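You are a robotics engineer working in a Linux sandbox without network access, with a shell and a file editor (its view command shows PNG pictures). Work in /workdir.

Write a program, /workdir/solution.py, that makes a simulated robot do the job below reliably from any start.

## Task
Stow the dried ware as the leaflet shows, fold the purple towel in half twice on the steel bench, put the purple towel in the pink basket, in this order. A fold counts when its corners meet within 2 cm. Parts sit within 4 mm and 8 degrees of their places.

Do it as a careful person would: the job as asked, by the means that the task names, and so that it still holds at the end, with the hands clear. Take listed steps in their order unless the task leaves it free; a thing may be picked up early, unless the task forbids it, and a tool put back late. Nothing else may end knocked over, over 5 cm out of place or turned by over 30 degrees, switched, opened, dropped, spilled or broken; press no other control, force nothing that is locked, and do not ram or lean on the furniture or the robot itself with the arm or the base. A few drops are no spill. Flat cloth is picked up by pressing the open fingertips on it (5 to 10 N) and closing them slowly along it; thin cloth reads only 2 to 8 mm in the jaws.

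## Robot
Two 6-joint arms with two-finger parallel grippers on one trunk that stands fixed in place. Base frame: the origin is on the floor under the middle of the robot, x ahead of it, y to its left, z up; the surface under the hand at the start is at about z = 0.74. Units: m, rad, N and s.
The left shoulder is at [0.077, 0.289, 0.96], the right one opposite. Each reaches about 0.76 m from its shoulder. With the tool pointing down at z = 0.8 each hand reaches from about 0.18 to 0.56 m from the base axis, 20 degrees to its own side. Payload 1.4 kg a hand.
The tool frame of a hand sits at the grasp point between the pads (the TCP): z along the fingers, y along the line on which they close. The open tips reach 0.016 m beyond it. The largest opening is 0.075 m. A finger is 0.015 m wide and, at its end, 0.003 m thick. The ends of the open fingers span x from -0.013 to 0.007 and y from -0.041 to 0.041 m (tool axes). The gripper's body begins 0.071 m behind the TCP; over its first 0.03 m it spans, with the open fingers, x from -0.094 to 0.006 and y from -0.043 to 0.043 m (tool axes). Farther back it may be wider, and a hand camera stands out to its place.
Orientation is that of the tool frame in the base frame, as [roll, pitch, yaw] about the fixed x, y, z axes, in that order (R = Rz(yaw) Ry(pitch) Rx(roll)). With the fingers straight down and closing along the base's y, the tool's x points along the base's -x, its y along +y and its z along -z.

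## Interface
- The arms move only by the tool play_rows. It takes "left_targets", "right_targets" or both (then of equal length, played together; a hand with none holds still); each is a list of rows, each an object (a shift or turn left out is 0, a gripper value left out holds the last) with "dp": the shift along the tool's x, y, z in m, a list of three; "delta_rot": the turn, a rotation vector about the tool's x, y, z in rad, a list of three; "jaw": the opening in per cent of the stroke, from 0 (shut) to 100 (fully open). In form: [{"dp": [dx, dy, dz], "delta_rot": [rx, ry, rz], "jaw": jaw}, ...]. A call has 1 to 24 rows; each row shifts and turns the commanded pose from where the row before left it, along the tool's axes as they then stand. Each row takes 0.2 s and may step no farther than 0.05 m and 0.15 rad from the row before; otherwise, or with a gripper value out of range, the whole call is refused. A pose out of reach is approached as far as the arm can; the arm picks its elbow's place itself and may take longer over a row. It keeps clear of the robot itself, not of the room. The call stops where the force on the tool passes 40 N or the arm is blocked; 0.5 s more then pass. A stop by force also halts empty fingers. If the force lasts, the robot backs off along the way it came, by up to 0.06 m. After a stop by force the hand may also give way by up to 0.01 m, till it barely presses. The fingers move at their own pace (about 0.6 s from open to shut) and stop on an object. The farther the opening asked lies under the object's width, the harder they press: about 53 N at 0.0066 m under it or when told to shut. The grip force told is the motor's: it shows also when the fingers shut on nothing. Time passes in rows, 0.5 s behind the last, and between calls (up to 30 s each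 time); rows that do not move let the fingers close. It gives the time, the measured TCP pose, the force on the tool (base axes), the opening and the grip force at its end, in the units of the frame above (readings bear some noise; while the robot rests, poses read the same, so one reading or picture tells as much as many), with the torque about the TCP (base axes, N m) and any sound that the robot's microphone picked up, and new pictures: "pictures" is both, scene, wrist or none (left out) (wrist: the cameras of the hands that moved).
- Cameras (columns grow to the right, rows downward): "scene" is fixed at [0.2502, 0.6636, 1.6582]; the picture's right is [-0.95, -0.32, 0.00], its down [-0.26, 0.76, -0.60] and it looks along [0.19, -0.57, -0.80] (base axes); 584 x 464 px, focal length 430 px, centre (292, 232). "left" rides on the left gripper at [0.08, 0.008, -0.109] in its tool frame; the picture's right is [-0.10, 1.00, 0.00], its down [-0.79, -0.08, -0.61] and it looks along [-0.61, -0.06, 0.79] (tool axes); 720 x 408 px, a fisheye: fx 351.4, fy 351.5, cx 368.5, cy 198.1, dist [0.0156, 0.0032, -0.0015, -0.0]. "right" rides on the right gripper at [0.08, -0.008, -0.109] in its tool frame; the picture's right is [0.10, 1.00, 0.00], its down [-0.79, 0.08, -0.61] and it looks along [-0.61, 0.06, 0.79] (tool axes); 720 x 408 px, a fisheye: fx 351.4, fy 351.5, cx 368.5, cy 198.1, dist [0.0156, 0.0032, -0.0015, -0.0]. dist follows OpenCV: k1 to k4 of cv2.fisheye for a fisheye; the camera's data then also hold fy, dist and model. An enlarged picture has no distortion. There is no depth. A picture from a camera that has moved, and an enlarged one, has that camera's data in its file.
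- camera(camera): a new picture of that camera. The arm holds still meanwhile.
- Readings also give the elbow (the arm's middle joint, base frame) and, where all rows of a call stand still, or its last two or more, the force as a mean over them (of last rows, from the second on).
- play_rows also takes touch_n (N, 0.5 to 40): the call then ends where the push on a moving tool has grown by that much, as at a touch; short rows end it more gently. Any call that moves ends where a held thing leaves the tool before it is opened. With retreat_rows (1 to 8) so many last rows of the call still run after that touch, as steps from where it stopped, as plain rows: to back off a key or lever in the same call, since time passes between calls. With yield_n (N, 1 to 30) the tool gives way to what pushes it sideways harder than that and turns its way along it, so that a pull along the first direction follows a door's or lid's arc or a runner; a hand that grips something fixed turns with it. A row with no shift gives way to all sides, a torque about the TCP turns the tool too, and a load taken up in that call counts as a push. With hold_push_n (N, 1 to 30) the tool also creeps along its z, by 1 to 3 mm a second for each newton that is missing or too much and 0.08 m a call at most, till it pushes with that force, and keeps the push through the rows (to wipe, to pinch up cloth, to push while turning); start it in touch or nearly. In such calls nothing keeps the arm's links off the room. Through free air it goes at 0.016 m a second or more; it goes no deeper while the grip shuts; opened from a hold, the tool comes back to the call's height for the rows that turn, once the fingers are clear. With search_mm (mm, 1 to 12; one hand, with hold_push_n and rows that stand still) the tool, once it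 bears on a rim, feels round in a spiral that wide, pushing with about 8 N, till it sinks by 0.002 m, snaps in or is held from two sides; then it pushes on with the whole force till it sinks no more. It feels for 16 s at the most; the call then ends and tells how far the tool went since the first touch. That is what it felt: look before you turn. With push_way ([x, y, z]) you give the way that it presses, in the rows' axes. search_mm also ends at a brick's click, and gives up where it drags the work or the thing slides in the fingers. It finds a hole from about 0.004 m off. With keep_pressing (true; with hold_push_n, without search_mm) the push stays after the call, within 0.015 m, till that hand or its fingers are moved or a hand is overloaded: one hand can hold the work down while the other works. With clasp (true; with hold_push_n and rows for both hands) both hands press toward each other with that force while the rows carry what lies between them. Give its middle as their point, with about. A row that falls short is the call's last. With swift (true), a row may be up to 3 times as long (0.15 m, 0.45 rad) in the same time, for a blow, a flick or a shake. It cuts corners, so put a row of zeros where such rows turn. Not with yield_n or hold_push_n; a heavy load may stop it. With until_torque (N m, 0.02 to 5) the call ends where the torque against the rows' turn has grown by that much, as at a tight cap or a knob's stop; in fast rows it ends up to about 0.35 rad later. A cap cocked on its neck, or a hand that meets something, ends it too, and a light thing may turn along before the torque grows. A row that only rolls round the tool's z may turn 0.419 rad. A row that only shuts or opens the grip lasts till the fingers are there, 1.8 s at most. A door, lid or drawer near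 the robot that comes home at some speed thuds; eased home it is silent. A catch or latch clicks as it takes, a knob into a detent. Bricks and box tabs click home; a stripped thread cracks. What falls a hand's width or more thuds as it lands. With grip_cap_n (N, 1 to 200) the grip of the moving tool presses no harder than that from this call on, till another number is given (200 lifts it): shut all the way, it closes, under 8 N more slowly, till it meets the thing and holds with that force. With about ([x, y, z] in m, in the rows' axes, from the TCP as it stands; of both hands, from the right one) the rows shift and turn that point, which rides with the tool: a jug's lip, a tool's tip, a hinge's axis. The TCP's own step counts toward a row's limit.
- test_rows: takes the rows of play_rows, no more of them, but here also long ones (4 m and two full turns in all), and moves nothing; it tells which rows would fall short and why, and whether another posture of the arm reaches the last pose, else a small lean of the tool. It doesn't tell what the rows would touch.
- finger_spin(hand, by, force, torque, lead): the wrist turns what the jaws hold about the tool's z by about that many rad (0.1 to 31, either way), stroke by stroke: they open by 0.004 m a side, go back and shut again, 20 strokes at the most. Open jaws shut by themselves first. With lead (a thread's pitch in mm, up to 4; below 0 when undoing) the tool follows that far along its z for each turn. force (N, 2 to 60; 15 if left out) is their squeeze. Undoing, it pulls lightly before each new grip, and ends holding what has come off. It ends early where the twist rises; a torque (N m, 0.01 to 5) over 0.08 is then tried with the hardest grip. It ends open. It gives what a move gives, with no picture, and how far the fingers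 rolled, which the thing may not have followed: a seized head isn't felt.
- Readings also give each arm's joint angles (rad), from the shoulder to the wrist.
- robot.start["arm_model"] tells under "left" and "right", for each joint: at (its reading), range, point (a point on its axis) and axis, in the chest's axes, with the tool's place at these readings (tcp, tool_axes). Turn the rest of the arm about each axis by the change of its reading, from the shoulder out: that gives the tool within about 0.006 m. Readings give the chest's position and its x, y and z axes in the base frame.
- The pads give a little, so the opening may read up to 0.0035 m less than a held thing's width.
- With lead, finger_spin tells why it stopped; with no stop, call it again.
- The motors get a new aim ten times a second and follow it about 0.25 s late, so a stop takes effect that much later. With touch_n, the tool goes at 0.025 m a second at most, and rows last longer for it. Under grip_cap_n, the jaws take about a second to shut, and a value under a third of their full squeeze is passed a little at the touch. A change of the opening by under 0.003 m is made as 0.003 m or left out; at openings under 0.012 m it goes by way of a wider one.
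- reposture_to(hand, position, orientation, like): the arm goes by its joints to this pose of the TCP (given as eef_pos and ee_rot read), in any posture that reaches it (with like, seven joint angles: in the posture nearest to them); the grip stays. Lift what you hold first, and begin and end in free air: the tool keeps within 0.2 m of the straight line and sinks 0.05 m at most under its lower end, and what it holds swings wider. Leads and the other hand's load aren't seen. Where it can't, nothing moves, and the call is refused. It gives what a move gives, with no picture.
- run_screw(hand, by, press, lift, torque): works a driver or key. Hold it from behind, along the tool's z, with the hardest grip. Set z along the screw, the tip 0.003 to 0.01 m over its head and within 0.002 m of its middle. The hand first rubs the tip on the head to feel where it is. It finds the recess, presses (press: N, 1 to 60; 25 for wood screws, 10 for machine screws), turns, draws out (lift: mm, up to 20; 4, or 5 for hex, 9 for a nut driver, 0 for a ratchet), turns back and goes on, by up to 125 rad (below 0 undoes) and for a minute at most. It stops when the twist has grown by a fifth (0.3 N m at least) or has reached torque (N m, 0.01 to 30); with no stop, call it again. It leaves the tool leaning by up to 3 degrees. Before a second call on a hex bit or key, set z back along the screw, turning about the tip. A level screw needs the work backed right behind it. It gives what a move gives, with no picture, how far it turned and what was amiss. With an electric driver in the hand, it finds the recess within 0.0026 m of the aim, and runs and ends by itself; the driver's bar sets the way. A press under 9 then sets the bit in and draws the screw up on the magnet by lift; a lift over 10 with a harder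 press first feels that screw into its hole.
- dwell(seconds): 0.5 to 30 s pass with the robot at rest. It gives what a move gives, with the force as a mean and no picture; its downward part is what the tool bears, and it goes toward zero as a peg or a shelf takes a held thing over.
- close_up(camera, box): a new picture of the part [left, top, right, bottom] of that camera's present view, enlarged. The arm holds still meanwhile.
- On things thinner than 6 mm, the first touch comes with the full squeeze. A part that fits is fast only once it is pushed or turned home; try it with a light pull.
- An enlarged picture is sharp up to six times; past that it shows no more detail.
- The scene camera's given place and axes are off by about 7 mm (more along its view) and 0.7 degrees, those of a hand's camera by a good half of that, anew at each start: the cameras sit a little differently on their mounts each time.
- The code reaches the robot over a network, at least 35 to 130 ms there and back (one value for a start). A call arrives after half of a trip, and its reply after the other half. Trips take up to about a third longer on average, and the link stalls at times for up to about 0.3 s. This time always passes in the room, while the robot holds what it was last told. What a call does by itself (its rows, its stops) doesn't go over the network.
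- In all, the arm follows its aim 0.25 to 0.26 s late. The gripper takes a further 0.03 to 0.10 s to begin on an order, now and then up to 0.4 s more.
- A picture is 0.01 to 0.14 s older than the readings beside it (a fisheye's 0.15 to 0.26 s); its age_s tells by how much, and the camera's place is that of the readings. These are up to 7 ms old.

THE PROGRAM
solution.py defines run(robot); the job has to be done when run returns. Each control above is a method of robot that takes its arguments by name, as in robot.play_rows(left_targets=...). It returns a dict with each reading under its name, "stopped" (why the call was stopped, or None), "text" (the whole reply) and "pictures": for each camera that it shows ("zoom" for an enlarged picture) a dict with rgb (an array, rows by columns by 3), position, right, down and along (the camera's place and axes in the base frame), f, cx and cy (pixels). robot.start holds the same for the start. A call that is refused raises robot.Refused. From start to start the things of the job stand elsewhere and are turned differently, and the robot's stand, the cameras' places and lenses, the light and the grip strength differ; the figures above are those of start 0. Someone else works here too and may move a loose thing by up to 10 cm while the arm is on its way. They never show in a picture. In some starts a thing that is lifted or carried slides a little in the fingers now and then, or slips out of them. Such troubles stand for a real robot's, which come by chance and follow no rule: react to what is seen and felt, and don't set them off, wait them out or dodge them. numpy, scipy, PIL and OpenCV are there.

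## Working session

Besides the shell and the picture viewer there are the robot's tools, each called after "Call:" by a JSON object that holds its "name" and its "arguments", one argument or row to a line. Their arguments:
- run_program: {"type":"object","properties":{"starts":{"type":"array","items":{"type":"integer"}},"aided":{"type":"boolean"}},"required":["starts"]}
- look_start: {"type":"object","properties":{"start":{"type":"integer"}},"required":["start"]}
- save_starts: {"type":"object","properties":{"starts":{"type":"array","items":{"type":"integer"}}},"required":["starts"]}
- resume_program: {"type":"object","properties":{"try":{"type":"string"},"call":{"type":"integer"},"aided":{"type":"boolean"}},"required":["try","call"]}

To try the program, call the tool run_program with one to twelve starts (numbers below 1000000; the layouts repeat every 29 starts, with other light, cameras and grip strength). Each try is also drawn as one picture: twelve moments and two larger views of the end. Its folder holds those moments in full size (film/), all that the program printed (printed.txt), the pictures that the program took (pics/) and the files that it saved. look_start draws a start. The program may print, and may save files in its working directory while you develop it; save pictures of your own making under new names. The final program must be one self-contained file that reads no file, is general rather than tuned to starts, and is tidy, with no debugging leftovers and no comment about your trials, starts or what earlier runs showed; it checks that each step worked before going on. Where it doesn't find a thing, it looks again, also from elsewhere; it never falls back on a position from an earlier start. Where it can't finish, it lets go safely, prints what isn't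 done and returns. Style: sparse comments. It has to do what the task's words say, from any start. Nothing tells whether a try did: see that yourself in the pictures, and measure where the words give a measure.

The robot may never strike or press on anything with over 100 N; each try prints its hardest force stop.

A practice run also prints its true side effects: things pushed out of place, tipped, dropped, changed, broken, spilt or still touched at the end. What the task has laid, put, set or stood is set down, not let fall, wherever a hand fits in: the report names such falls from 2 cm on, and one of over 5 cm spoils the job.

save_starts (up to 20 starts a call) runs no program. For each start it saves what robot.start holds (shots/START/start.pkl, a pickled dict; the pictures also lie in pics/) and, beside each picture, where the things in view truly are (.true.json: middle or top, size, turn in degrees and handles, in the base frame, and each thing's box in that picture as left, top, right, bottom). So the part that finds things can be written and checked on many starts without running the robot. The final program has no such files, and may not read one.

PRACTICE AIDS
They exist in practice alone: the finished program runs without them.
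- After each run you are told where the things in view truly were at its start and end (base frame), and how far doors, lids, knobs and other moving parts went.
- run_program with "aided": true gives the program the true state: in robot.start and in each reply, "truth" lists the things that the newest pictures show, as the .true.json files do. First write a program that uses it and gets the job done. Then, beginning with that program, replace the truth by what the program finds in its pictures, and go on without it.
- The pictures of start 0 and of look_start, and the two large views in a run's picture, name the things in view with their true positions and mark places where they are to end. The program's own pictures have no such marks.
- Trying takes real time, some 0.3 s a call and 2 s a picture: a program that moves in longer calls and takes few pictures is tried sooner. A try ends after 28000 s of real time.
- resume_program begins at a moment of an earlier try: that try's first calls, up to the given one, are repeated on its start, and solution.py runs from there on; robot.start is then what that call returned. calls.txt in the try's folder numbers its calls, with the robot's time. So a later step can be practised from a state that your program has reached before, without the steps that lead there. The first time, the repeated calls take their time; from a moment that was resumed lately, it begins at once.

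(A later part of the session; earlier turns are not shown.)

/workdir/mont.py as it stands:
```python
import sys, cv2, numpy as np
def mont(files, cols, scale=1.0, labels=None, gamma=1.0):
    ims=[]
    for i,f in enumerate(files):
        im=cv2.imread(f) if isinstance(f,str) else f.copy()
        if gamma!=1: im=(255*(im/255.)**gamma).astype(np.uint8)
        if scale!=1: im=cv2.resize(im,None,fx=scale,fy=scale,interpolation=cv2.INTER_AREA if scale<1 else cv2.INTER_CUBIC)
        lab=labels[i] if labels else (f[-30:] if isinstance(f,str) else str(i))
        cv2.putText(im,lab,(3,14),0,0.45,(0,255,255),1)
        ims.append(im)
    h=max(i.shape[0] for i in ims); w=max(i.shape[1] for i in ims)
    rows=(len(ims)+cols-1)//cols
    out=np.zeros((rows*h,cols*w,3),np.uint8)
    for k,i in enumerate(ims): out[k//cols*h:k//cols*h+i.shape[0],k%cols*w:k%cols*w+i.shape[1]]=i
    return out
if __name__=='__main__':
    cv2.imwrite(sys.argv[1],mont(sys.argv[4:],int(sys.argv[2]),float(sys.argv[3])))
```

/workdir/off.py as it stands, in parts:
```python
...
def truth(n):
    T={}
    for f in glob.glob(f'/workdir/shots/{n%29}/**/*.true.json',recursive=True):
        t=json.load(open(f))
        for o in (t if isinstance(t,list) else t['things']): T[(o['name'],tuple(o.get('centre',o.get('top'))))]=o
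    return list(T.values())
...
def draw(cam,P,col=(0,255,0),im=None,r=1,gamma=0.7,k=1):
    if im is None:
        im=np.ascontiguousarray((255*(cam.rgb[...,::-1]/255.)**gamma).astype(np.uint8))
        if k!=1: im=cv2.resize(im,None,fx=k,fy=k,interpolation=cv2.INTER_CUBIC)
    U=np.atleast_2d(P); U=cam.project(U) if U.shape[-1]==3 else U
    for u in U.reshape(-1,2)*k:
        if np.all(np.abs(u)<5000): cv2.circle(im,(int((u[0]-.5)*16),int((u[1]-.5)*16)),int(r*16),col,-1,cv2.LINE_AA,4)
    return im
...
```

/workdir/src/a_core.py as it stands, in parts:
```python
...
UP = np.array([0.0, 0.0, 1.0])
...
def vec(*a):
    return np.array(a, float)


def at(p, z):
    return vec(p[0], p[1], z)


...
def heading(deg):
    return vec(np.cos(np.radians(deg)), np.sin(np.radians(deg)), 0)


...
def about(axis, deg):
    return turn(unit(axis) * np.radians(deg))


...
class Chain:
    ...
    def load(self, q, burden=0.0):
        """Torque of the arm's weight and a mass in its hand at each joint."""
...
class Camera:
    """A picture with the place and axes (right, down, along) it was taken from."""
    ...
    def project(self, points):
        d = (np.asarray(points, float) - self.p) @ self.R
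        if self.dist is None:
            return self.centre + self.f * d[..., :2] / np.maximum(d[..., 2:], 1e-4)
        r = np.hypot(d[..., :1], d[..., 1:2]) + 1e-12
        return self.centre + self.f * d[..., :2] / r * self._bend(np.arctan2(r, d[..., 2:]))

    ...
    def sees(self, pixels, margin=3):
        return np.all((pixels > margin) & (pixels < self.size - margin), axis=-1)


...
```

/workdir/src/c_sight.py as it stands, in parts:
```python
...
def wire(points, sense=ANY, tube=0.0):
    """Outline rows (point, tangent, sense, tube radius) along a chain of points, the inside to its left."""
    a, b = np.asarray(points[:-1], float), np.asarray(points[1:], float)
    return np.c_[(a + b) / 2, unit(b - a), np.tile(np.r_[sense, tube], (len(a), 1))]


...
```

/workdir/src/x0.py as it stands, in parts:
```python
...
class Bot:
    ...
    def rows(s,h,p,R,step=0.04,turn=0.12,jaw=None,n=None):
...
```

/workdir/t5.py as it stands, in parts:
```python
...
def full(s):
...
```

```bash
cd /workdir && for s in 6 9 33; do echo == $s; grep -E "END|TEST|nudge|measure|AGAIN|near|open|back|checkpoint" runs/016_start$s/log.txt | cut -c1-230; done
```

```text
== 6
   near  [ 1.9 -0.4 10.3] [-1.4 -1.4 -0.9] L(2 0 8|1)
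   open  [-1.5 -1.6  8.7] [ 4.   3.6 -2.7] L(2 0 8|1)
   back  away [0.95 0.32] [ 1.6 -0.5 -1.1] L(2 0 8|1)
   measure 0.29 [1.6 1.9 8.4] tilt 0.8 L(2 0 8|1) bbts
   nudge right [0.83 0.56 0.  ] 40.0
   nudged [ 0.4 -0.5  2.9] [-3.5 -2.   0.5] L(0 -1 8|0)
   measure 0.35 [-0.1  1.1  7.9] tilt 0.9 L(0 -1 8|0) bs
   near  [ 6.6  3.  16. ] [-0.3  0.5  1.1] L(0 -1 8|0) S(5 3 17|0)
   open  [ 8.3  4.2 17.7] [2.5 3.4 1.6] L(0 -1 8|0) S(7 3 15|1)
   back  away [0.91 0.42] [4.4 2.9 0.2] L(-1 -2 8|0) S(2 -1 12|0)
   measure 0.28 [ 1.4  0.4 11.1] tilt 0.5 L(-1 -2 8|0) S(1 -1 12|0) b
   near  [-1.3  0.8 15.3] [ 5.1 -2.  -0.8] S(1 -1 12|0) B(-1 -1 17|0)
   open  [-1.  -1.8 18.6] [ 3.7 -1.2 -0.3] S(-2 -1 12|0) B(-3 -1 17|0)
   back  away [ 0.82 -0.58] [ 4.8 -0.7  0. ] S(-2 -1 12|0) B(-3 -1 17|0)
   measure 0.67 [-4.7 -0.6 16.6] tilt 0.9 L(-1 -2 8|0) S(-2 -1 12|0) B(-3 -1 17|0) bts
   near  [-3.4 -0.9 29.7] [ 2.4 -1.2 -2.7] B(-3 -1 17|0) B(-2 0 29|0)
   open  [-3.6 -1.3 28.5] [-3.8  1.3 -0.5] B(-3 -1 17|0) B(-3 -1 26|0)
   back  away [ 1.   -0.06] [ 4.9 -2.  -1.3] B(-3 -1 17|0) B(-3 -1 26|0)
   measure 0.66 [-5.2 -0.4 27.4] tilt 1.1 S(-2 -1 12|0) B(-3 -1 17|0) B(-3 -1 26|0) s
   nudge left [-1.    0.08 -0.  ] 28.0
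   nudged [ 0.5 -0.3 -0.5] [ 4.1 -2.   0.6] B(0 -1 17|0) B(0 -1 26|0)
   measure 0.69 [-1.9 -0.9 27.2] tilt 0.9 S(-1 -1 12|0) B(0 -1 17|0) B(0 -1 26|0) ts
   near  [ 0.  -1.5 41.2] [-3.7  2.4 -1.5] B(0 -1 26|0) B(1 -1 42|0)
   open  [-1.6 -0.7 40.1] [ 3.2 -2.1 -0.5] B(0 -1 26|0) B(0 -1 36|0)
   back  away [ 0.99 -0.11] [-0.4  0.  -1.1] B(0 -1 26|0) B(0 -1 36|0)
   measure 0.67 [-1.2 -1.6 36.2] tilt 0.8 B(0 -1 17|0) B(0 -1 26|0) B(0 -1 36|0) ts
   near  [-0.4  0.5 50. ] [ 2.3  0.1 -0.8] B(0 -1 36|0) B(-2 -1 51|0)
   open  [-0.6 -0.1 48.7] [ 4.5 -1.3  0.2] B(0 -1 36|0) B(0 -1 47|0)
   back  away [ 0.88 -0.47] [ 1.7 -1.5 -0.5] B(0 -1 36|0) B(0 -1 47|0)
   measure 0.68 [-1.3 -0.5 47.9] tilt 1.0 B(0 -1 26|0) B(0 -1 36|0) B(0 -1 47|0) ts
   near  [-0.8  0.5 60.9] [ 0.3 -0.3  0.6] B(0 -1 47|0) B(0 1 62|1)
   open  [ 1.1  3.1 60.4] [ 3.5 -1.8 -0.4] B(0 -1 47|0) B(0 -1 56|0)
   back  away [ 0.96 -0.27] [ 5.3 -2.6  0.2] B(0 -1 47|0) B(0 -1 56|0)
   measure 0.69 [-1.1  0.2 57.3] tilt 0.9 B(0 -1 36|0) B(0 -1 47|0) B(0 -1 56|0) ts
   near  [-0.8  0.2 70.7] [-1.3 -0.8 -1.3] B(0 -1 56|0) B(0 -3 74|0)
   open  [ 1.6  3.7 74.6] [5.7 4.4 0.4] B(0 -1 56|0) B(0 -1 66|0)
   back  away [ 1.   -0.05] [6.5 4.5 0. ] B(0 -1 56|0) B(0 -1 66|0)
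   measure 0.76 [-1.9 -3.7 67.8] tilt 0.9 B(0 -1 47|0) B(0 -1 56|0) B(0 -1 66|0) t
   nudge left [-0.9  -0.43 -0.  ] 37.0
   nudged [ 0.4 -0.1 -1.4] [ 1.6 -2.8  5.6] B(0 -1 56|1) B(3 0 68|6)
   measure 0.69 [ 2.5  1.8 70.1] tilt 3.9 B(1 0 47|0) B(1 0 56|0) B(3 1 68|5) ts
   nudge left [0.9  0.43 0.  ] 40.0
   nudged [ 2.2 -0.5  4.7] [-3.4  1.5  0.2] B(1 0 56|0) B(3 1 68|5)
   measure 0.69 [ 1.9  2.1 70.5] tilt 3.8 B(1 0 47|0) B(1 0 56|0) B(3 1 68|5) ts
END L(0 -1 8|0) S(-1 0 12|0) B(1 -1 17|0) B(1 -1 26|0) B(1 -1 35|0) B(1 0 47|0) B(1 0 56|0) B(3 1 68|5) 407.0 36.724500585 247.608
checkpoint stacked 276
TEST [0.006 0.002 0.   ]
   nudge left [-1.    0.08 -0.  ] 28.0
   nudged [-0.3 -0.3 -0.3] [-5.1  1.5  0.5] B(1 0 56|0) B(4 -1 68|5)
   measure 0.69 [ 3.5 -0.2 70.1] tilt 3.9 B(1 0 47|0) B(1 0 56|0) B(4 -1 68|5) ts
TEST [0. 0. 0.]
   nudge left [ 1.   -0.08  0.  ] 31.0
   nudged [ 0.6  0.  -0.3] [ 4.6 -1.5  0.9] B(1 0 56|0) B(4 -1 68|5)
   measure 0.69 [ 2.5 -0.1 70.9] tilt 3.5 B(1 0 47|0) B(1 0 56|0) B(4 -1 68|5) ts
== 9
   near  [ 0.7 -0.1  9.8] [-4.6 -4.  -0.6] L(-3 0 9|1)
   open  [ 0.4  1.  11.1] [ 1.  -0.3  1.1] L(-3 0 9|1)
   back  away [ 1.   -0.03] [ 3.1  2.7 -0.3] L(-3 0 9|1)
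   measure 0.25 [-0.6  1.6  9.9] tilt 0.3 L(-3 0 9|1) t
   near  [ 6.4 -1.5 16.3] [1.5 1.7 3.1] L(-2 1 9|1) S(4 -4 17|0)
   open  [ 7.8 -0.8 17.9] [3.4 3.1 2.3] L(-2 1 9|1) S(5 -3 17|1)
   back  away [ 1.   -0.08] [3.2 1.5 0.6] L(-8 0 12|2) S(-9 -3 19|1)
   measure 0.22 [-5.6 -1.5 12.6] tilt 1.2 L(-6 0 9|2) S(-9 -3 14|2) t
   near  [ 0.   1.3 18.5] [ 2.  -1.1 -1.5] S(-8 -4 14|2) B(-1 -1 19|0)
   open  [ 0.1 -0.3 19.5] [ 5.  -3.2 -1.3] S(-8 -4 14|2) B(-1 -1 19|1)
   back  away [ 0.99 -0.16] [ 6.2 -3.8  0.3] S(-8 -4 14|2) B(-1 -1 19|1)
   measure 0.66 [-2.3 -1.1 19.2] tilt 1.0 L(-6 0 9|2) S(-8 -4 14|2) B(-1 -1 19|1) bbts
   near  [-1.6 -0.4 31. ] [ 5.1 -2.2 -0.8] B(-1 -1 19|2) B(-1 -1 31|0)
   open  [ 0.2 -2.6 35. ] [ 5.1 -2.3  1.1] B(-1 -1 18|2) B(-1 -1 28|2)
   back  away [ 0.98 -0.21] [-1.6  1.8 -1.6] B(-1 -1 18|2) B(-1 -1 28|2)
   measure 0.68 [-2.6 -0.9 29. ] tilt 2.1 S(-7 -3 14|2) B(-1 -1 18|2) B(-1 -1 28|2) bts
   nudge right [-0.89 -0.45 -0.  ] 31.0
   nudged [-0.6  0.2 -0.1] [-4.6 -2.7 -0.6] B(-1 -1 18|2) B(0 -1 27|2)
   measure 0.64 [-2.1 -0.2 30.3] tilt 1.8 S(-7 -3 13|2) B(-1 -1 18|2) B(0 -1 27|2) s
   near  [ 1.2 -1.7 42.8] [-0.9  0.7 -1.2] B(0 -1 27|2) B(2 -1 43|1)
   open  [ 2.  -2.2 43.7] [ 4.2 -1.5 -0.3] B(0 -1 27|2) B(0 -1 37|2)
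   back  away [ 0.97 -0.25] [ 5.6 -2.8 -0.3] B(0 -1 27|2) B(0 -1 37|2)
   measure 0.69 [-2.8 -0.7 37.8] tilt 2.5 B(-1 -1 18|2) B(0 -1 27|2) B(0 -1 37|2) bts
   nudge left [-1.   -0.04 -0.  ] 40.0
   nudged [0.5 0.6 0.7] [-3.4  2.3 -1.2] B(0 -1 27|2) B(0 -1 37|2)
   measure 0.69 [-2.8 -0.3 37.7] tilt 2.3 B(0 -1 18|2) B(0 -1 27|2) B(0 -1 37|2) ts
   AGAIN it sits badly in the hand
   AGAIN it sits badly in the hand
   near  [-0.9  0.2 51.3] [ 0.7  0.2 -0.8] B(0 -1 37|2) B(1 -3 54|0)
   open  [-1.9 -2.1 49.8] [ 5.8 -2.9 -0.8] B(0 -1 37|2) B(1 -2 48|2)
   back  away [ 0.98 -0.22] [ 4.6 -3.1 -0.3] B(0 -1 37|2) B(1 -2 48|2)
   measure 0.67 [-0.  -2.  48.9] tilt 2.2 B(0 -1 27|2) B(0 -1 37|2) B(1 -2 48|2) bts
   near  [-0.1 -0.4 61.6] [-3.1  1.9  1.9] B(2 -1 48|1) B(2 -1 62|0)
   open  [ 3.5 -2.8 65.2] [-2.4  2.5 -1. ] B(2 -1 48|1) B(2 -2 59|2)
   back  away [1.   0.01] [ 6.2 -3.5  0.1] B(2 -1 48|1) B(2 -1 59|2)
   measure 0.75 [ 0.9 -0.9 60.9] tilt 2.0 B(1 -1 37|1) B(2 -1 48|1) B(2 -1 59|2) ts
   near  [ 0.9  1.5 72.8] [ 6.7  2.9 -1.2] B(2 -1 59|2) B(2 0 71|0)
   open  [ 0.6  1.3 73.2] [3.8 2.6 0.7] B(2 -1 59|2) B(2 0 71|0)
   back  away [0.97 0.24] [ 6.5  3.3 -0.6] B(2 -1 59|2) B(2 0 71|0)
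   measure 0.71 [ 3.6 -0.5 71.3] tilt 0.8 B(2 -1 48|1) B(2 -1 59|2) B(2 0 71|0) t
   nudge right [ 1.   -0.05  0.  ] 43.0
   nudged [-0.6 -0.2  1.2] [-4.4 -3.  -0.2] B(2 -1 57|1) B(2 -1 67|1)
   measure 0.68 [ 2.6 -3.  69.3] tilt 1.0 B(2 -1 48|1) B(2 -1 57|1) B(2 -1 67|1) 
   nudge left [ 0.73 -0.68  0.  ] 40.0
   nudged [-0.3  0.  -0.2] [-2.4  1.9 -0.5] B(2 0 57|1) B(2 0 67|1)
   measure 0.68 [ 0.1  0.  68.5] tilt 0.8 B(2 -1 48|1) B(2 -1 57|1) B(2 0 67|1) ts
END L(-5 0 9|1) S(-5 -3 13|1) B(1 -1 18|1) B(1 0 27|1) B(1 0 36|1) B(2 -1 48|1) B(2 -1 57|1) B(2 0 67|1) 468.2 40.126728742 245.02
checkpoint stacked 308
TEST [0.006 0.002 0.   ]
   nudge right [-0.89 -0.45 -0.  ] 34.0
   nudged [-1.9  0.9 -1.1] [-4.1 -3.   1.8] B(4 1 57|0) B(4 1 67|0)
   measure 0.68 [ 2.9  0.8 69.6] tilt 0.7 B(4 1 48|0) B(4 1 57|0) B(4 1 67|0) s
TEST [0. 0. 0.]
   nudge right [0.89 0.45 0.  ] 37.0
   nudged [ 0.1  0.5 -0. ] [ 5.   3.7 -0.2] B(3 0 57|1) B(3 0 67|1)
   measure 0.68 [ 2.7  0.9 68.5] tilt 0.6 B(3 0 48|0) B(3 0 57|0) B(3 0 67|0) s
== 33
   near  [ 1.2 -0.7 10.1] [-0.9  0.3 -0.6] L(0 -1 8|0)
   open  [ 0.2 -0.9  8. ] [ 2.6  2.1 -0.1] L(0 -1 8|0)
   back  away [ 0.95 -0.31] [ 2.6  2.4 -0.4] L(0 -1 8|0)
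   measure 0.24 [0.6 0.7 8.3] tilt 0.6 L(0 -1 8|0) bts
   near  [ 5.1 -1.9 13.9] [-0.1  0.   1.5] L(0 -1 8|0) S(4 -4 16|1)
   open  [ 7.5 -1.7 17.4] [-1.9 -2.3  0.6] L(0 -1 8|0) S(6 -5 15|0)
   back  away [ 0.96 -0.28] [ 2.6  4.2 -1.2] L(0 -1 8|0) S(1 -3 12|0)
   measure 0.24 [ 0.2 -1.5 11.5] tilt 0.4 L(0 -1 8|0) S(0 -3 12|0) bts
   near  [-0.1  1.7 15.9] [ 3.3 -1.4 -1.9] S(0 -3 12|0) B(-2 -2 17|0)
   open  [ 0.8 -0.2 19.4] [ 4.4 -2.3 -0.6] S(-2 -1 12|0) B(-3 0 17|0)
   back  away [ 0.88 -0.48] [ 4.1 -2.5 -1.1] S(-2 -1 12|0) B(-3 0 17|0)
   measure 0.65 [-4.1  0.9 16.3] tilt 0.6 L(0 -1 8|0) S(-2 -1 12|0) B(-3 0 17|0) bbts
   near  [-2.1  0.7 29.9] [ 0.5 -0.4 -0.6] B(-3 0 17|0) B(-2 0 31|1)
   open  [-0.5 -0.8 29.4] [ 3.3 -2.1  0. ] B(-3 0 17|0) B(-3 0 26|0)
   back  away [ 0.82 -0.57] [ 2.9 -3.   0.1] B(-3 0 17|0) B(-3 0 26|0)
   measure 0.65 [-3.1  1.2 26.6] tilt 0.4 S(-2 -1 12|0) B(-3 0 17|0) B(-3 0 26|0) bts
   nudge left [-0.84  0.55 -0.  ] 28.0
   nudged [-0.7  0.1 -0. ] [-3.1  2.7 -0.5] B(-2 -1 17|1) B(-2 -1 26|1)
   measure 0.68 [-3.4 -0.1 26.4] tilt 0.5 S(-1 -1 12|0) B(-2 -1 17|0) B(-2 -1 26|0) bts
   nudge left [-1.    0.06 -0.  ] 31.0
   nudged [-0.4  0.5  0. ] [-4.4  4.2 -0.1] B(-1 -1 17|0) B(-1 -1 26|0)
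   measure 0.68 [-2.9 -0.1 25.9] tilt 0.6 S(-1 -1 12|0) B(-1 -1 17|0) B(-1 -1 26|0) bts
   nudge left [-1.    0.06 -0.  ] 31.0
   nudged [ 0.6  0.4 -0.5] [ 3.9 -3.9  1.5] B(0 -1 17|0) B(0 -1 26|0)
   measure 0.68 [-2.2 -0.3 26.1] tilt 0.5 S(-1 -1 12|0) B(0 -1 17|0) B(0 -1 26|0) bts
   near  [-0.7 -0.3 38.3] [ 2.  -1.3 -1.7] B(0 -1 26|0) B(0 -1 39|0)
   open  [ 0.9 -0.4 38.1] [ 4.1 -3.2  0.1] B(0 -1 26|0) B(0 -1 38|0)
   back  away [ 0.71 -0.7 ] [ 3.4 -2.  -0.9] B(0 -1 26|0) B(0 -1 38|0)
   measure 0.68 [ 0.1 -0.4 37.5] tilt 0.1 B(0 -1 17|0) B(0 -1 26|0) B(0 -1 38|0) btts
   near  [ 0.   0.5 51.3] [-2.5  1.5 -1.2] B(0 -1 38|0) B(1 -2 53|1)
   open  [ 1.6 -1.5 51. ] [ 4.2 -2.7  0.2] B(0 -1 38|0) B(0 -1 49|0)
   back  away [ 0.96 -0.27] [ 5.6 -3.1 -0.2] B(0 -1 38|0) B(0 -1 49|0)
   measure 0.68 [-1.5 -0.9 48.9] tilt 0.8 B(0 -1 26|0) B(0 -1 38|0) B(0 -1 49|0) bts
   near  [ 0.5 -0.4 62.8] [-2.5  1.1 -2.3] B(0 -1 49|0) B(0 -2 64|1)
   open  [ 1.4 -2.5 66. ] [ 3.9 -1.5  0.4] B(0 -1 49|0) B(0 -1 58|0)
   back  away [ 0.95 -0.32] [ 4.7 -2.5  0.1] B(0 -1 49|0) B(0 -1 58|0)
   measure 0.68 [-1.4 -0.7 58.6] tilt 0.7 B(0 -1 38|0) B(0 -1 49|0) B(0 -1 58|0) ts
   near  [-1.1 -0.4 71.1] [2.9 2.7 0.4] B(0 -1 58|0) B(0 -2 69|1)
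   open  [ 0.4  0.9 72.5] [ 3.9  2.5 -0.2] B(0 -1 58|0) B(0 -1 68|0)
   back  away [0.97 0.24] [ 1.1 -0.5 -1.9] B(0 -1 58|0) B(0 -1 68|0)
   measure 0.70 [-1.1 -1.  69.8] tilt 0.4 B(0 -1 49|0) B(0 -1 58|0) B(0 -1 68|0) ts
END L(0 -1 8|0) S(-1 -1 12|0) B(0 -1 16|0) B(0 -1 26|0) B(0 -1 38|0) B(0 -1 49|0) B(0 -1 58|0) B(0 -1 68|0) 402.4 35.696238042 247.804
checkpoint stacked 265
TEST [0.006 0.002 0.   ]
   nudge right [-0.91 -0.42 -0.  ] 28.0
   nudged [ 0.9  2.1 -1.4] [0.  0.  3.3] B(7 1 58|0) B(7 1 68|0)
   measure 0.72 [ 6.   1.7 69.6] tilt 0.4 B(7 1 49|0) B(7 1 58|0) B(7 1 68|0) ts
TEST [0. 0. 0.]
   nudge right [0.9  0.43 0.  ] 28.0
   nudged [0.9 1.  3. ] [ 0.4 -0.3 -0.9] B(5 0 58|1) B(5 0 68|1)
   measure 0.72 [ 5.1  1.6 69.7] tilt 0.3 B(6 1 49|0) B(6 1 58|0) B(6 1 68|0) ts
```

```bash
cd /workdir && python3 -c "
from off import *
for t in truth(0):
    if 'bowl' not in t['name']: print(t)
" | cut -c1-420; ls runs/009_start0 runs/009_start0/pics | head -90 | tr '\n' ' '; ls v | tr '\n' ' '; cat t5.py
```

```text
{'name': 'ware stand', 'centre': [0.595, -0.131, 0.881], 'size': [0.445, 0.196, 0.283], 'yaw': -90.0, 'tilt': 0, 'foot_top_z': [0.74, 1.023], 'box': [78, 195, 411, 473]}
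{'name': 'large nesting basin', 'centre': [0.422, -0.582, 0.773], 'size': [0.184, 0.184, 0.058], 'yaw': -90.0, 'tilt': 0, 'foot_top_z': [0.744, 0.802], 'box': [-22, 182, 51, 266]}
{'name': 'small nesting basin', 'centre': [0.265, -0.445, 0.77], 'size': [0.156, 0.156, 0.052], 'yaw': -90.0, 'tilt': 0, 'foot_top_z': [0.744, 0.796], 'box': [-39, 60, 47, 184]}
{'name': 'short ladle', 'centre': [0.579, -0.52, 0.753], 'size': [0.252, 0.073, 0.079], 'yaw': -90.0, 'tilt': 20, 'foot_top_z': [0.672, 0.833], 'box': [52, 253, 126, 289]}
{'name': 'short ladle', 'centre': [0.635, -0.56, 0.753], 'size': [0.252, 0.073, 0.079], 'yaw': 90.0, 'tilt': 20, 'foot_top_z': [0.672, 0.833], 'box': [49, 270, 136, 315]}
{'name': 'short ladle', 'centre': [0.691, -0.52, 0.753], 'size': [0.252, 0.073, 0.079], 'yaw': -90.0, 'tilt': 20, 'foot_top_z': [0.672, 0.833], 'box': [82, 289, 157, 324]}
{'name': 'purple towel', 'centre': [0.312, -0.138, 0.755], 'corners': [[0.228, -0.046, 0.742], [0.27, -0.294, 0.745], [0.334, -0.242, 0.743], [0.377, -0.057, 0.755]], 'top_z': 0.794, 'own_corners': [[0.365, -0.178, 0.741], [0.337, -0.082, 0.741], [0.228, -0.046, 0.742], [0.27, -0.294, 0.745]], 'lies_open': 0.45, 'box': [62, -37, 267, 164]}
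{'name': 'steel bench', 'top': [0.57, -0.33, 0.74], 'size': [1.58, 0.83], 'yaw': -90.0}
{'name': 'ware basket', 'top': [0.621, 0.234, 0.744], 'size': [0.194, 0.194], 'yaw': -90.0}
{'name': 'blue draining tray', 'centre': [0.35, -0.52, 0.745], 'size': [0.32, 0.34, 0.011], 'yaw': -90.0, 'tilt': 0, 'foot_top_z': [0.74, 0.751], 'box': [-33, 13, 139, 257]}
runs/009_start0: calls.txt film film.png fit.pkl log.txt pics printed.txt solution.py tape.pkl  runs/009_start0/pics: 000_left.json 000_left.png 000_right.json 000_right.png 000_scene.json 000_scene.png 002_left.json 002_left.png 003_right.json 003_right.png 006_left.json 006_left.png 007_right.json 007_right.png 010_left.json 010_left.png 011_right.json 011_right.png 013_left.json 013_left.png 014_right.json 014_right.png 017_left.json 017_left.png 018_right.json 018_right.png 020_left.json 020_left.png 021_right.json 021_right.png 025_left.json 025_left.png 028_left.json 028_left.png 030_left.json 030_left.png 033_left.json 033_left.png 035_left.json 035_left.png 038_left.json 038_left.png 042_left.json 042_left.png 044_left.json 044_left.png 048_left.json 048_left.png 051_left.json 051_left.png 055_right.json 055_right.png 057_right.json 057_right.png 060_right.json 060_right.png 062_right.json 062_right.png 065_right.json 065_right.png 067_right.json 067_right.png 070_right.json 070_right.png 074_right.json 074_right.png 075_zoom.json 075_zoom.png 077_right.json 077_right.png 078_zoom.json 078_zoom.png 080_right.json 080_right.png 081_zoom.json 081_zoom.png 084_right.json 084_right.png a.png b.png d00.png d01.png d02.png d03.png d04.png d05.png d06.png d07.png d08.png d09.png d10.png d11.png d12.png d13.png d14.png d15.png d16.png d17.png d18.png d19.png d20.png d21.png d22.png d23.png d24.png d25.png d26.png d27.png d28.png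 d29.png d30.png d31.png d32.png m.png from off import *
from t2 import report
def full(s):
    b,V=tape_views(f'009_start{s}'); room=Room(b); S=stand_xy(s); room.fixed=999
    room.things=true_things(s)+[Thing(RING,S+(0,.1245,.74),spread=vec(1e-3,1e-3,1e-3,1e-5,1e-5,1e-5))]
    for i,v in enumerate(V):
        v.update()
        if v.zoom>1.1: v.x=V[i-1].x; v.update(); v.mask(); continue
        if i<13: room.find_fingers(v)
        v.mask(); room.take_in(v,.1 if i<8 else .04); v.maps={}
    room.settle()
    for i,v in enumerate(V):
        if v.zoom>1.1: v.x=V[i-1].x; v.update()
    return b,room,V,S
def stand_parts():
    P={}
    for k,y in (('postL',.022),('postR',-.217)): P[k]=rod((.08,y,.02),(.08,y,.24),.005)
    P['rail']=rod((.08,-.19,.269),(.08,0,.269),.005)
    for k,y in enumerate((-.013,-.095,-.177)): P['peg%d'%k]=rod((.072,y,.271),(.032,y,.281),.0022,.005)
    return P
if __name__=='__main__':
    ims=[]
    for s in (0,1,3):
        b,room,V,S=full(s); report(b,room.views); print(room.things[-1].p-S)
        parts=[Thing(Kind(k,o),S+(0,0,.74)) for k,o in stand_parts().items()]
        Z=[v for v in V if v.zoom>1.1 and v.hand[0][2]>.85 and v.R[2,2]>-.3]
        if s!=3: ims+=[cv2.resize(show(v,parts,r=1.5),(540,540)) for v in Z[:3]]
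    cv2.imwrite('v/a.png',mont(ims,3,1))
```

View /workdir/start0/pics/000_scene.png

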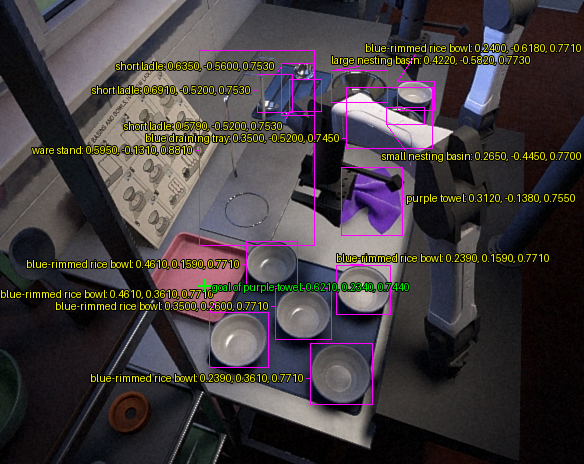

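```bash
cd /workdir && cat > t20.py <<'E'
from t5 import *
import pickle
for s in (0,1,3,21):
    b,room,V,S=full(s)
    out=[]
    for i,v in enumerate(V):
        c=S+(0.04,-.4,.76)
        u=v.project(c)
        if v.arm.side=='right' and v.sees(u,-50) and np.linalg.norm(v.p-c)<.6: out.append((i,v.call,round(v.zoom,1),round(np.linalg.norm(v.p-c),2),u.round().tolist()))
    print(s,out)
    print([ (np.round((vec(*t['centre'])-S)*1e3).tolist(),t['yaw']) for t in truth(s) if 'ladle' in t['name']])
    for v in V: v.maps={}; v.arm.robot=None
    pickle.dump([dict(data=v.data,p=v.p,R=v.R,zoom=v.zoom,side=v.arm.side,hand=v.hand,call=v.call) for v in V],open(f'v009_{s}.pkl','wb'))
E
time python3 t20.py; for s in $(seq 0 28); do python3 - <<E
import glob,json
T={}
for f in glob.glob('/workdir/shots/$s/**/*.true.json',recursive=True):
    t=json.load(open(f))
    for o in (t if isinstance(t,list) else t['things']): T[(o['name'],tuple(o.get('centre',o.get('top'))))]=o
S=[t for t in T.values() if 'stand' in t['name']][0]['centre']
print($s,S[:2],[(round(1e3*(t['centre'][0]-S[0])),round(1e3*(t['centre'][1]-S[1])),round(t['yaw'])) for t in T.values() if 'ladle' in t['name']])
E
done
```

```text
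0 [0.595, -0.131] [(-16, -389, -90), (40, -429, 90), (96, -389, -90)]
1 [0.645, -0.081] [(-16, -389, -90), (40, -429, 90), (96, -389, -90)]
2 [0.595, -0.08] [(-2, -380, -91), (54, -422, 89), (110, -382, -91)]
3 [0.645, -0.08] [(-11, -383, -91), (44, -425, 89), (101, -385, -91)]
4 [0.595, -0.181] [(-16, -389, -90), (40, -429, 90), (96, -389, -90)]
5 [0.595, -0.181] [(-16, -389, -90), (40, -429, 90), (96, -389, -90)]
6 [0.645, -0.031] [(3, -393, -87), (61, -430, 93), (115, -386, -87)]
7 [0.595, -0.18] [(-16, -390, -90), (40, -430, 90), (96, -389, -90)]
8 [0.595, -0.081] [(-16, -389, -90), (40, -429, 90), (96, -389, -90)]
9 [0.645, -0.13] [(-16, -389, -90), (40, -430, 90), (96, -389, -90)]
10 [0.595, -0.181] [(-16, -389, -90), (40, -429, 90), (96, -389, -90)]
11 [0.645, -0.131] [(-16, -389, -90), (40, -429, 90), (96, -389, -90)]
12 [0.645, -0.131] [(-16, -389, -90), (40, -429, 90), (96, -389, -90)]
13 [0.645, -0.131] [(-16, -389, -90), (40, -429, 90), (96, -389, -90)]
14 [0.595, -0.181] [(-6, -395, -88), (51, -434, 92), (106, -392, -88)]
15 [0.595, -0.081] [(-16, -389, -90), (40, -429, 90), (96, -389, -90)]
16 [0.595, -0.181] [(-16, -389, -90), (40, -429, 90), (96, -389, -90)]
17 [0.595, -0.08] [(-16, -390, -90), (40, -430, 90), (96, -389, -90)]
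18 [0.595, -0.181] [(-7, -384, -88), (50, -422, 92), (105, -379, -88)]
19 [0.595, -0.08] [(-8, -392, -92), (46, -434, 88), (104, -396, -92)]
20 [0.595, -0.18] [(-16, -390, -90), (40, -430, 90), (96, -389, -90)]
21 [0.645, -0.13] [(-16, -389, -90), (40, -430, 90), (96, -389, -90)]
22 [0.595, -0.181] [(-16, -389, -90), (40, -429, 90), (96, -389, -90)]
23 [0.595, -0.13] [(-2, -379, -91), (54, -421, 89), (110, -381, -91)]
24 [0.645, -0.081] [(-6, -384, -91), (49, -426, 89), (106, -386, -91)]
25 [0.645, -0.131] [(-16, -389, -90), (40, -429, 90), (96, -389, -90)]
26 [0.645, -0.13] [(-16, -389, -90), (40, -430, 90), (96, -389, -90)]
27 [0.645, -0.131] [(-6, -391, -92), (49, -434, 88), (106, -395, -92)]
28 [0.645, -0.08] [(-10, -389, -89), (46, -429, 91), (102, -388, -89)]Traceback (most recent call last):
  File "/workdir/t20.py", line 4, in <module>
    b,room,V,S=full(s)
               ~~~~^^^
  File "/workdir/t5.py", line 11, in full
    room.settle()
    ~~~~~~~~~~~^^
  File "/workdir/src/d_room.py", line 187, in settle
    self.mark(view, reach)
    ~~~~~~~~~^^^^^^^^^^^^^
  File "/workdir/src/d_room.py", line 39, in mark
    marks, count = view.trace(thing, reach, others)
                   ~~~~~~~~~~^^^^^^^^^^^^^^^^^^^^^^
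  File "/workdir/src/c_sight.py", line 300, in trace
    rows, u, n, steps, score = self.profiles(thing, reach, others)
                               ~~~~~~~~~~~~~^^^^^^^^^^^^^^^^^^^^^^
  File "/workdir/src/c_sight.py", line 283, in profiles
    rows = self.visible(thing, others)
  File "/workdir/src/c_sight.py", line 274, in visible
    seen &= (sample(self.room, u) > 0) & ~self.hidden(P, [o for o in others if o is not thing])
             ~~~~~~^^^^^^^^^^^^^^
  File "/workdir/src/a_core.py", line 175, in sample
    out = cv2.remap(image, grid[..., 0], grid[..., 1], cv2.INTER_LINEAR, borderMode=cv2.BORDER_REPLICATE)
cv2.error: OpenCV(4.12.0) /io/opencv/modules/imgproc/src/imgwarp.cpp:694: error: (-215:Assertion failed) !ssize.empty() in function 'remapBilinear'


real	0m13.936s
user	0m13.708s
sys	0m0.412s
```

```bash
cd /workdir && sed -i 's/^import pickle$/import pickle\nView.shed=lambda s: None/' t20.py && time python3 t20.py
```

```text
0 [(1, 2, np.float64(1.0), np.float64(0.6), [289.0, 307.0]), (5, 8, np.float64(1.0), np.float64(0.56), [347.0, 309.0]), (7, 11, np.float64(1.0), np.float64(0.5), [643.0, 203.0]), (9, 14, np.float64(1.0), np.float64(0.49), [267.0, 251.0]), (11, 17, np.float64(1.0), np.float64(0.53), [70.0, 119.0]), (37, 71, np.float64(1.0), np.float64(0.55), [128.0, 277.0]), (41, 78, np.float64(1.0), np.float64(0.27), [366.0, 78.0]), (42, 79, np.float64(1.4), np.float64(0.27), [387.0, 183.0]), (43, 82, np.float64(1.0), np.float64(0.27), [353.0, 85.0]), (44, 83, np.float64(1.4), np.float64(0.27), [354.0, 191.0]), (45, 85, np.float64(1.0), np.float64(0.24), [356.0, 67.0]), (46, 86, np.float64(1.4), np.float64(0.24), [370.0, 165.0])]
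[([-16.0, -389.0, 753.0], -90.0), ([40.0, -429.0, 753.0], 90.0), ([96.0, -389.0, 753.0], -90.0)]
1 [(3, 5, np.float64(1.0), np.float64(0.51), [664.0, 5.0]), (5, 8, np.float64(1.0), np.float64(0.58), [305.0, 293.0]), (7, 11, np.float64(1.0), np.float64(0.51), [611.0, 246.0]), (9, 14, np.float64(1.0), np.float64(0.53), [301.0, 278.0]), (11, 17, np.float64(1.0), np.float64(0.54), [102.0, 154.0]), (23, 46, np.float64(1.0), np.float64(0.6), [216.0, 430.0]), (36, 70, np.float64(1.0), np.float64(0.53), [123.0, 285.0]), (40, 77, np.float64(1.0), np.float64(0.28), [364.0, 82.0]), (41, 78, np.float64(1.4), np.float64(0.28), [395.0, 190.0]), (42, 81, np.float64(1.0), np.float64(0.27), [353.0, 84.0]), (43, 82, np.float64(1.4), np.float64(0.27), [352.0, 190.0]), (44, 84, np.float64(1.0), np.float64(0.24), [352.0, 64.0]), (45, 85, np.float64(1.4), np.float64(0.24), [373.0, 161.0])]
[([-16.0, -389.0, 753.0], -90.0), ([40.0, -429.0, 753.0], 90.0), ([96.0, -389.0, 753.0], -90.0)]
3 [(3, 5, np.float64(1.0), np.float64(0.55), [673.0, 5.0]), (7, 11, np.float64(1.0), np.float64(0.56), [603.0, 269.0]), (9, 14, np.float64(1.0), np.float64(0.54), [298.0, 284.0]), (11, 17, np.float64(1.0), np.float64(0.54), [104.0, 165.0]), (23, 46, np.float64(1.0), np.float64(0.6), [226.0, 433.0]), (36, 70, np.float64(1.0), np.float64(0.54), [128.0, 285.0]), (40, 77, np.float64(1.0), np.float64(0.28), [361.0, 78.0]), (41, 78, np.float64(1.4), np.float64(0.28), [366.0, 180.0]), (42, 81, np.float64(1.0), np.float64(0.27), [369.0, 81.0]), (43, 82, np.float64(1.4), np.float64(0.27), [367.0, 184.0])]
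[([-11.0, -383.0, 753.0], -91.0), ([44.0, -425.0, 753.0], 89.0), ([101.0, -385.0, 753.0], -91.0)]
21 [(5, 9, np.float64(1.0), np.float64(0.54), [651.0, -23.0]), (9, 15, np.float64(1.0), np.float64(0.56), [601.0, 265.0]), (11, 18, np.float64(1.0), np.float64(0.56), [271.0, 286.0]), (13, 21, np.float64(1.0), np.float64(0.57), [81.0, 161.0]), (37, 71, np.float64(1.0), np.float64(0.55), [137.0, 267.0]), (41, 78, np.float64(1.0), np.float64(0.29), [350.0, 97.0]), (42, 79, np.float64(1.4), np.float64(0.29), [369.0, 211.0]), (43, 82, np.float64(1.0), np.float64(0.28), [367.0, 68.0]), (44, 83, np.float64(1.4), np.float64(0.28), [379.0, 166.0])]
[([-16.0, -389.0, 753.0], -90.0), ([40.0, -430.0, 753.0], 90.0), ([96.0, -389.0, 753.0], -90.0)]
real	0m59.356s
user	0m58.511s
sys	0m0.992s
```

```bash
cd /workdir && cat > lad.py <<'E'
from off import *
def cams(s):
    o=[]
    for d in pickle.load(open(f'/workdir/v009_{s}.pkl','rb')):
        c=Camera(d['data'],d['p'],d['R']); c.zoom=d['zoom']; c.hand=d['hand']; o.append(c)
    return o
E
python3 - <<'E'
from lad import *
C=cams(0)
ims=[draw(C[i],np.zeros((0,2)))[::-1,::-1] for i in (42,44,46)]+[draw(cams(1)[41],np.zeros((0,2)))[::-1,::-1]]
cv2.imwrite('v/a.png',mont(ims,2,1))
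E
```

```text
(no output)
```

View /workdir/v/a.png

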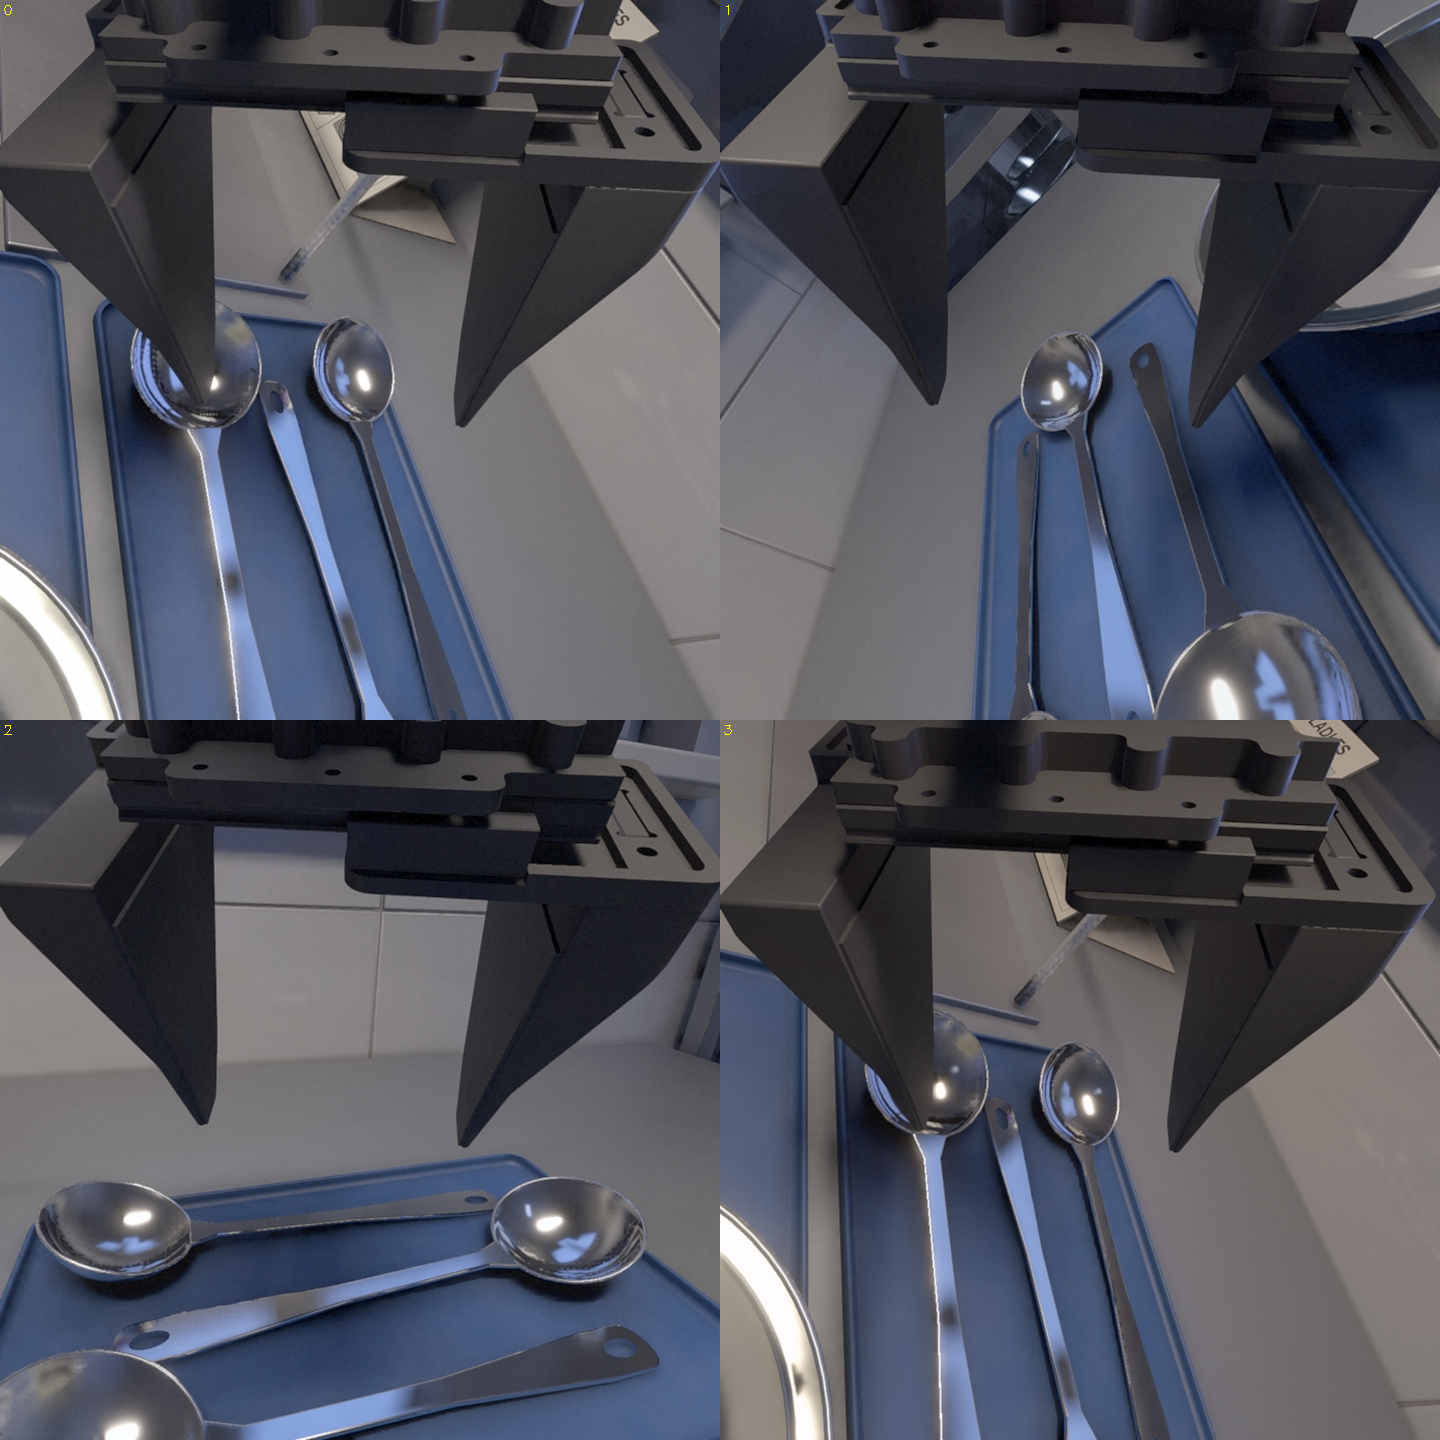

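```bash
cd /workdir && cat >> lad.py <<'E'
KN=np.array([-.0125,-.009,-.003,.008,.025,.045,.07,.095,.12,.145,.158,.168])
def model(x):
    w=x[:12]; z=np.polyval([x[12],x[13],0,0],KN/.17); a,b,end=x[14:17]; sc,zc,r,t=x[17:21]
    s=np.linspace(KN[0],KN[-1],40); 
    from scipy.interpolate import PchipInterpolator as I
    W,Z=I(KN,w)(s),I(KN,z)(s)
    right=np.c_[s,-W,Z]; left=np.c_[s,W,Z][::-1]
    an=np.linspace(0,2*np.pi,17); hole=np.c_[a*np.cos(an),b*np.sin(an),0*an]
    an=np.linspace(0,2*np.pi,41); rim=np.c_[r*np.cos(an),r*np.sin(an),0*an]@about((0,1,0),-np.degrees(t)).T+(sc,0,zc)
    return np.r_[wire(right),wire(left),wire(hole),wire(rim),wire([(end,.004,0),(end,0,0),(end,-.004,0)])]
X0=np.r_[[.006,.009,.0105,.011,.0105,.009,.007,.0055,.005,.005,.006,.009],0,0,.0075,.0055,-.014,.205,.011,.036,np.radians(15)]
def pose_of(t,d=.112,z=.747,pitch=5):
    R=about(UP,t['yaw']+180)@about((0,1,0),-pitch); return at(vec(*t['centre'])-d*heading(t['yaw']+180),z),R
E
cat > t21.py <<'E'
from lad import *
C=cams(0); T=[t for t in truth(0) if 'ladle' in t['name']]; rows=model(X0); ims=[]
for i in (42,44,46):
    im=None
    for t in T:
        p,R=pose_of(t); im=draw(C[i],p+rows[:,:3]@R.T,im=im,r=1.2)
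    ims.append(im[::-1,::-1][280:])
cv2.imwrite('v/a.png',mont(ims,2,1))
E
python3 t21.py
```

```text
(no output)
```

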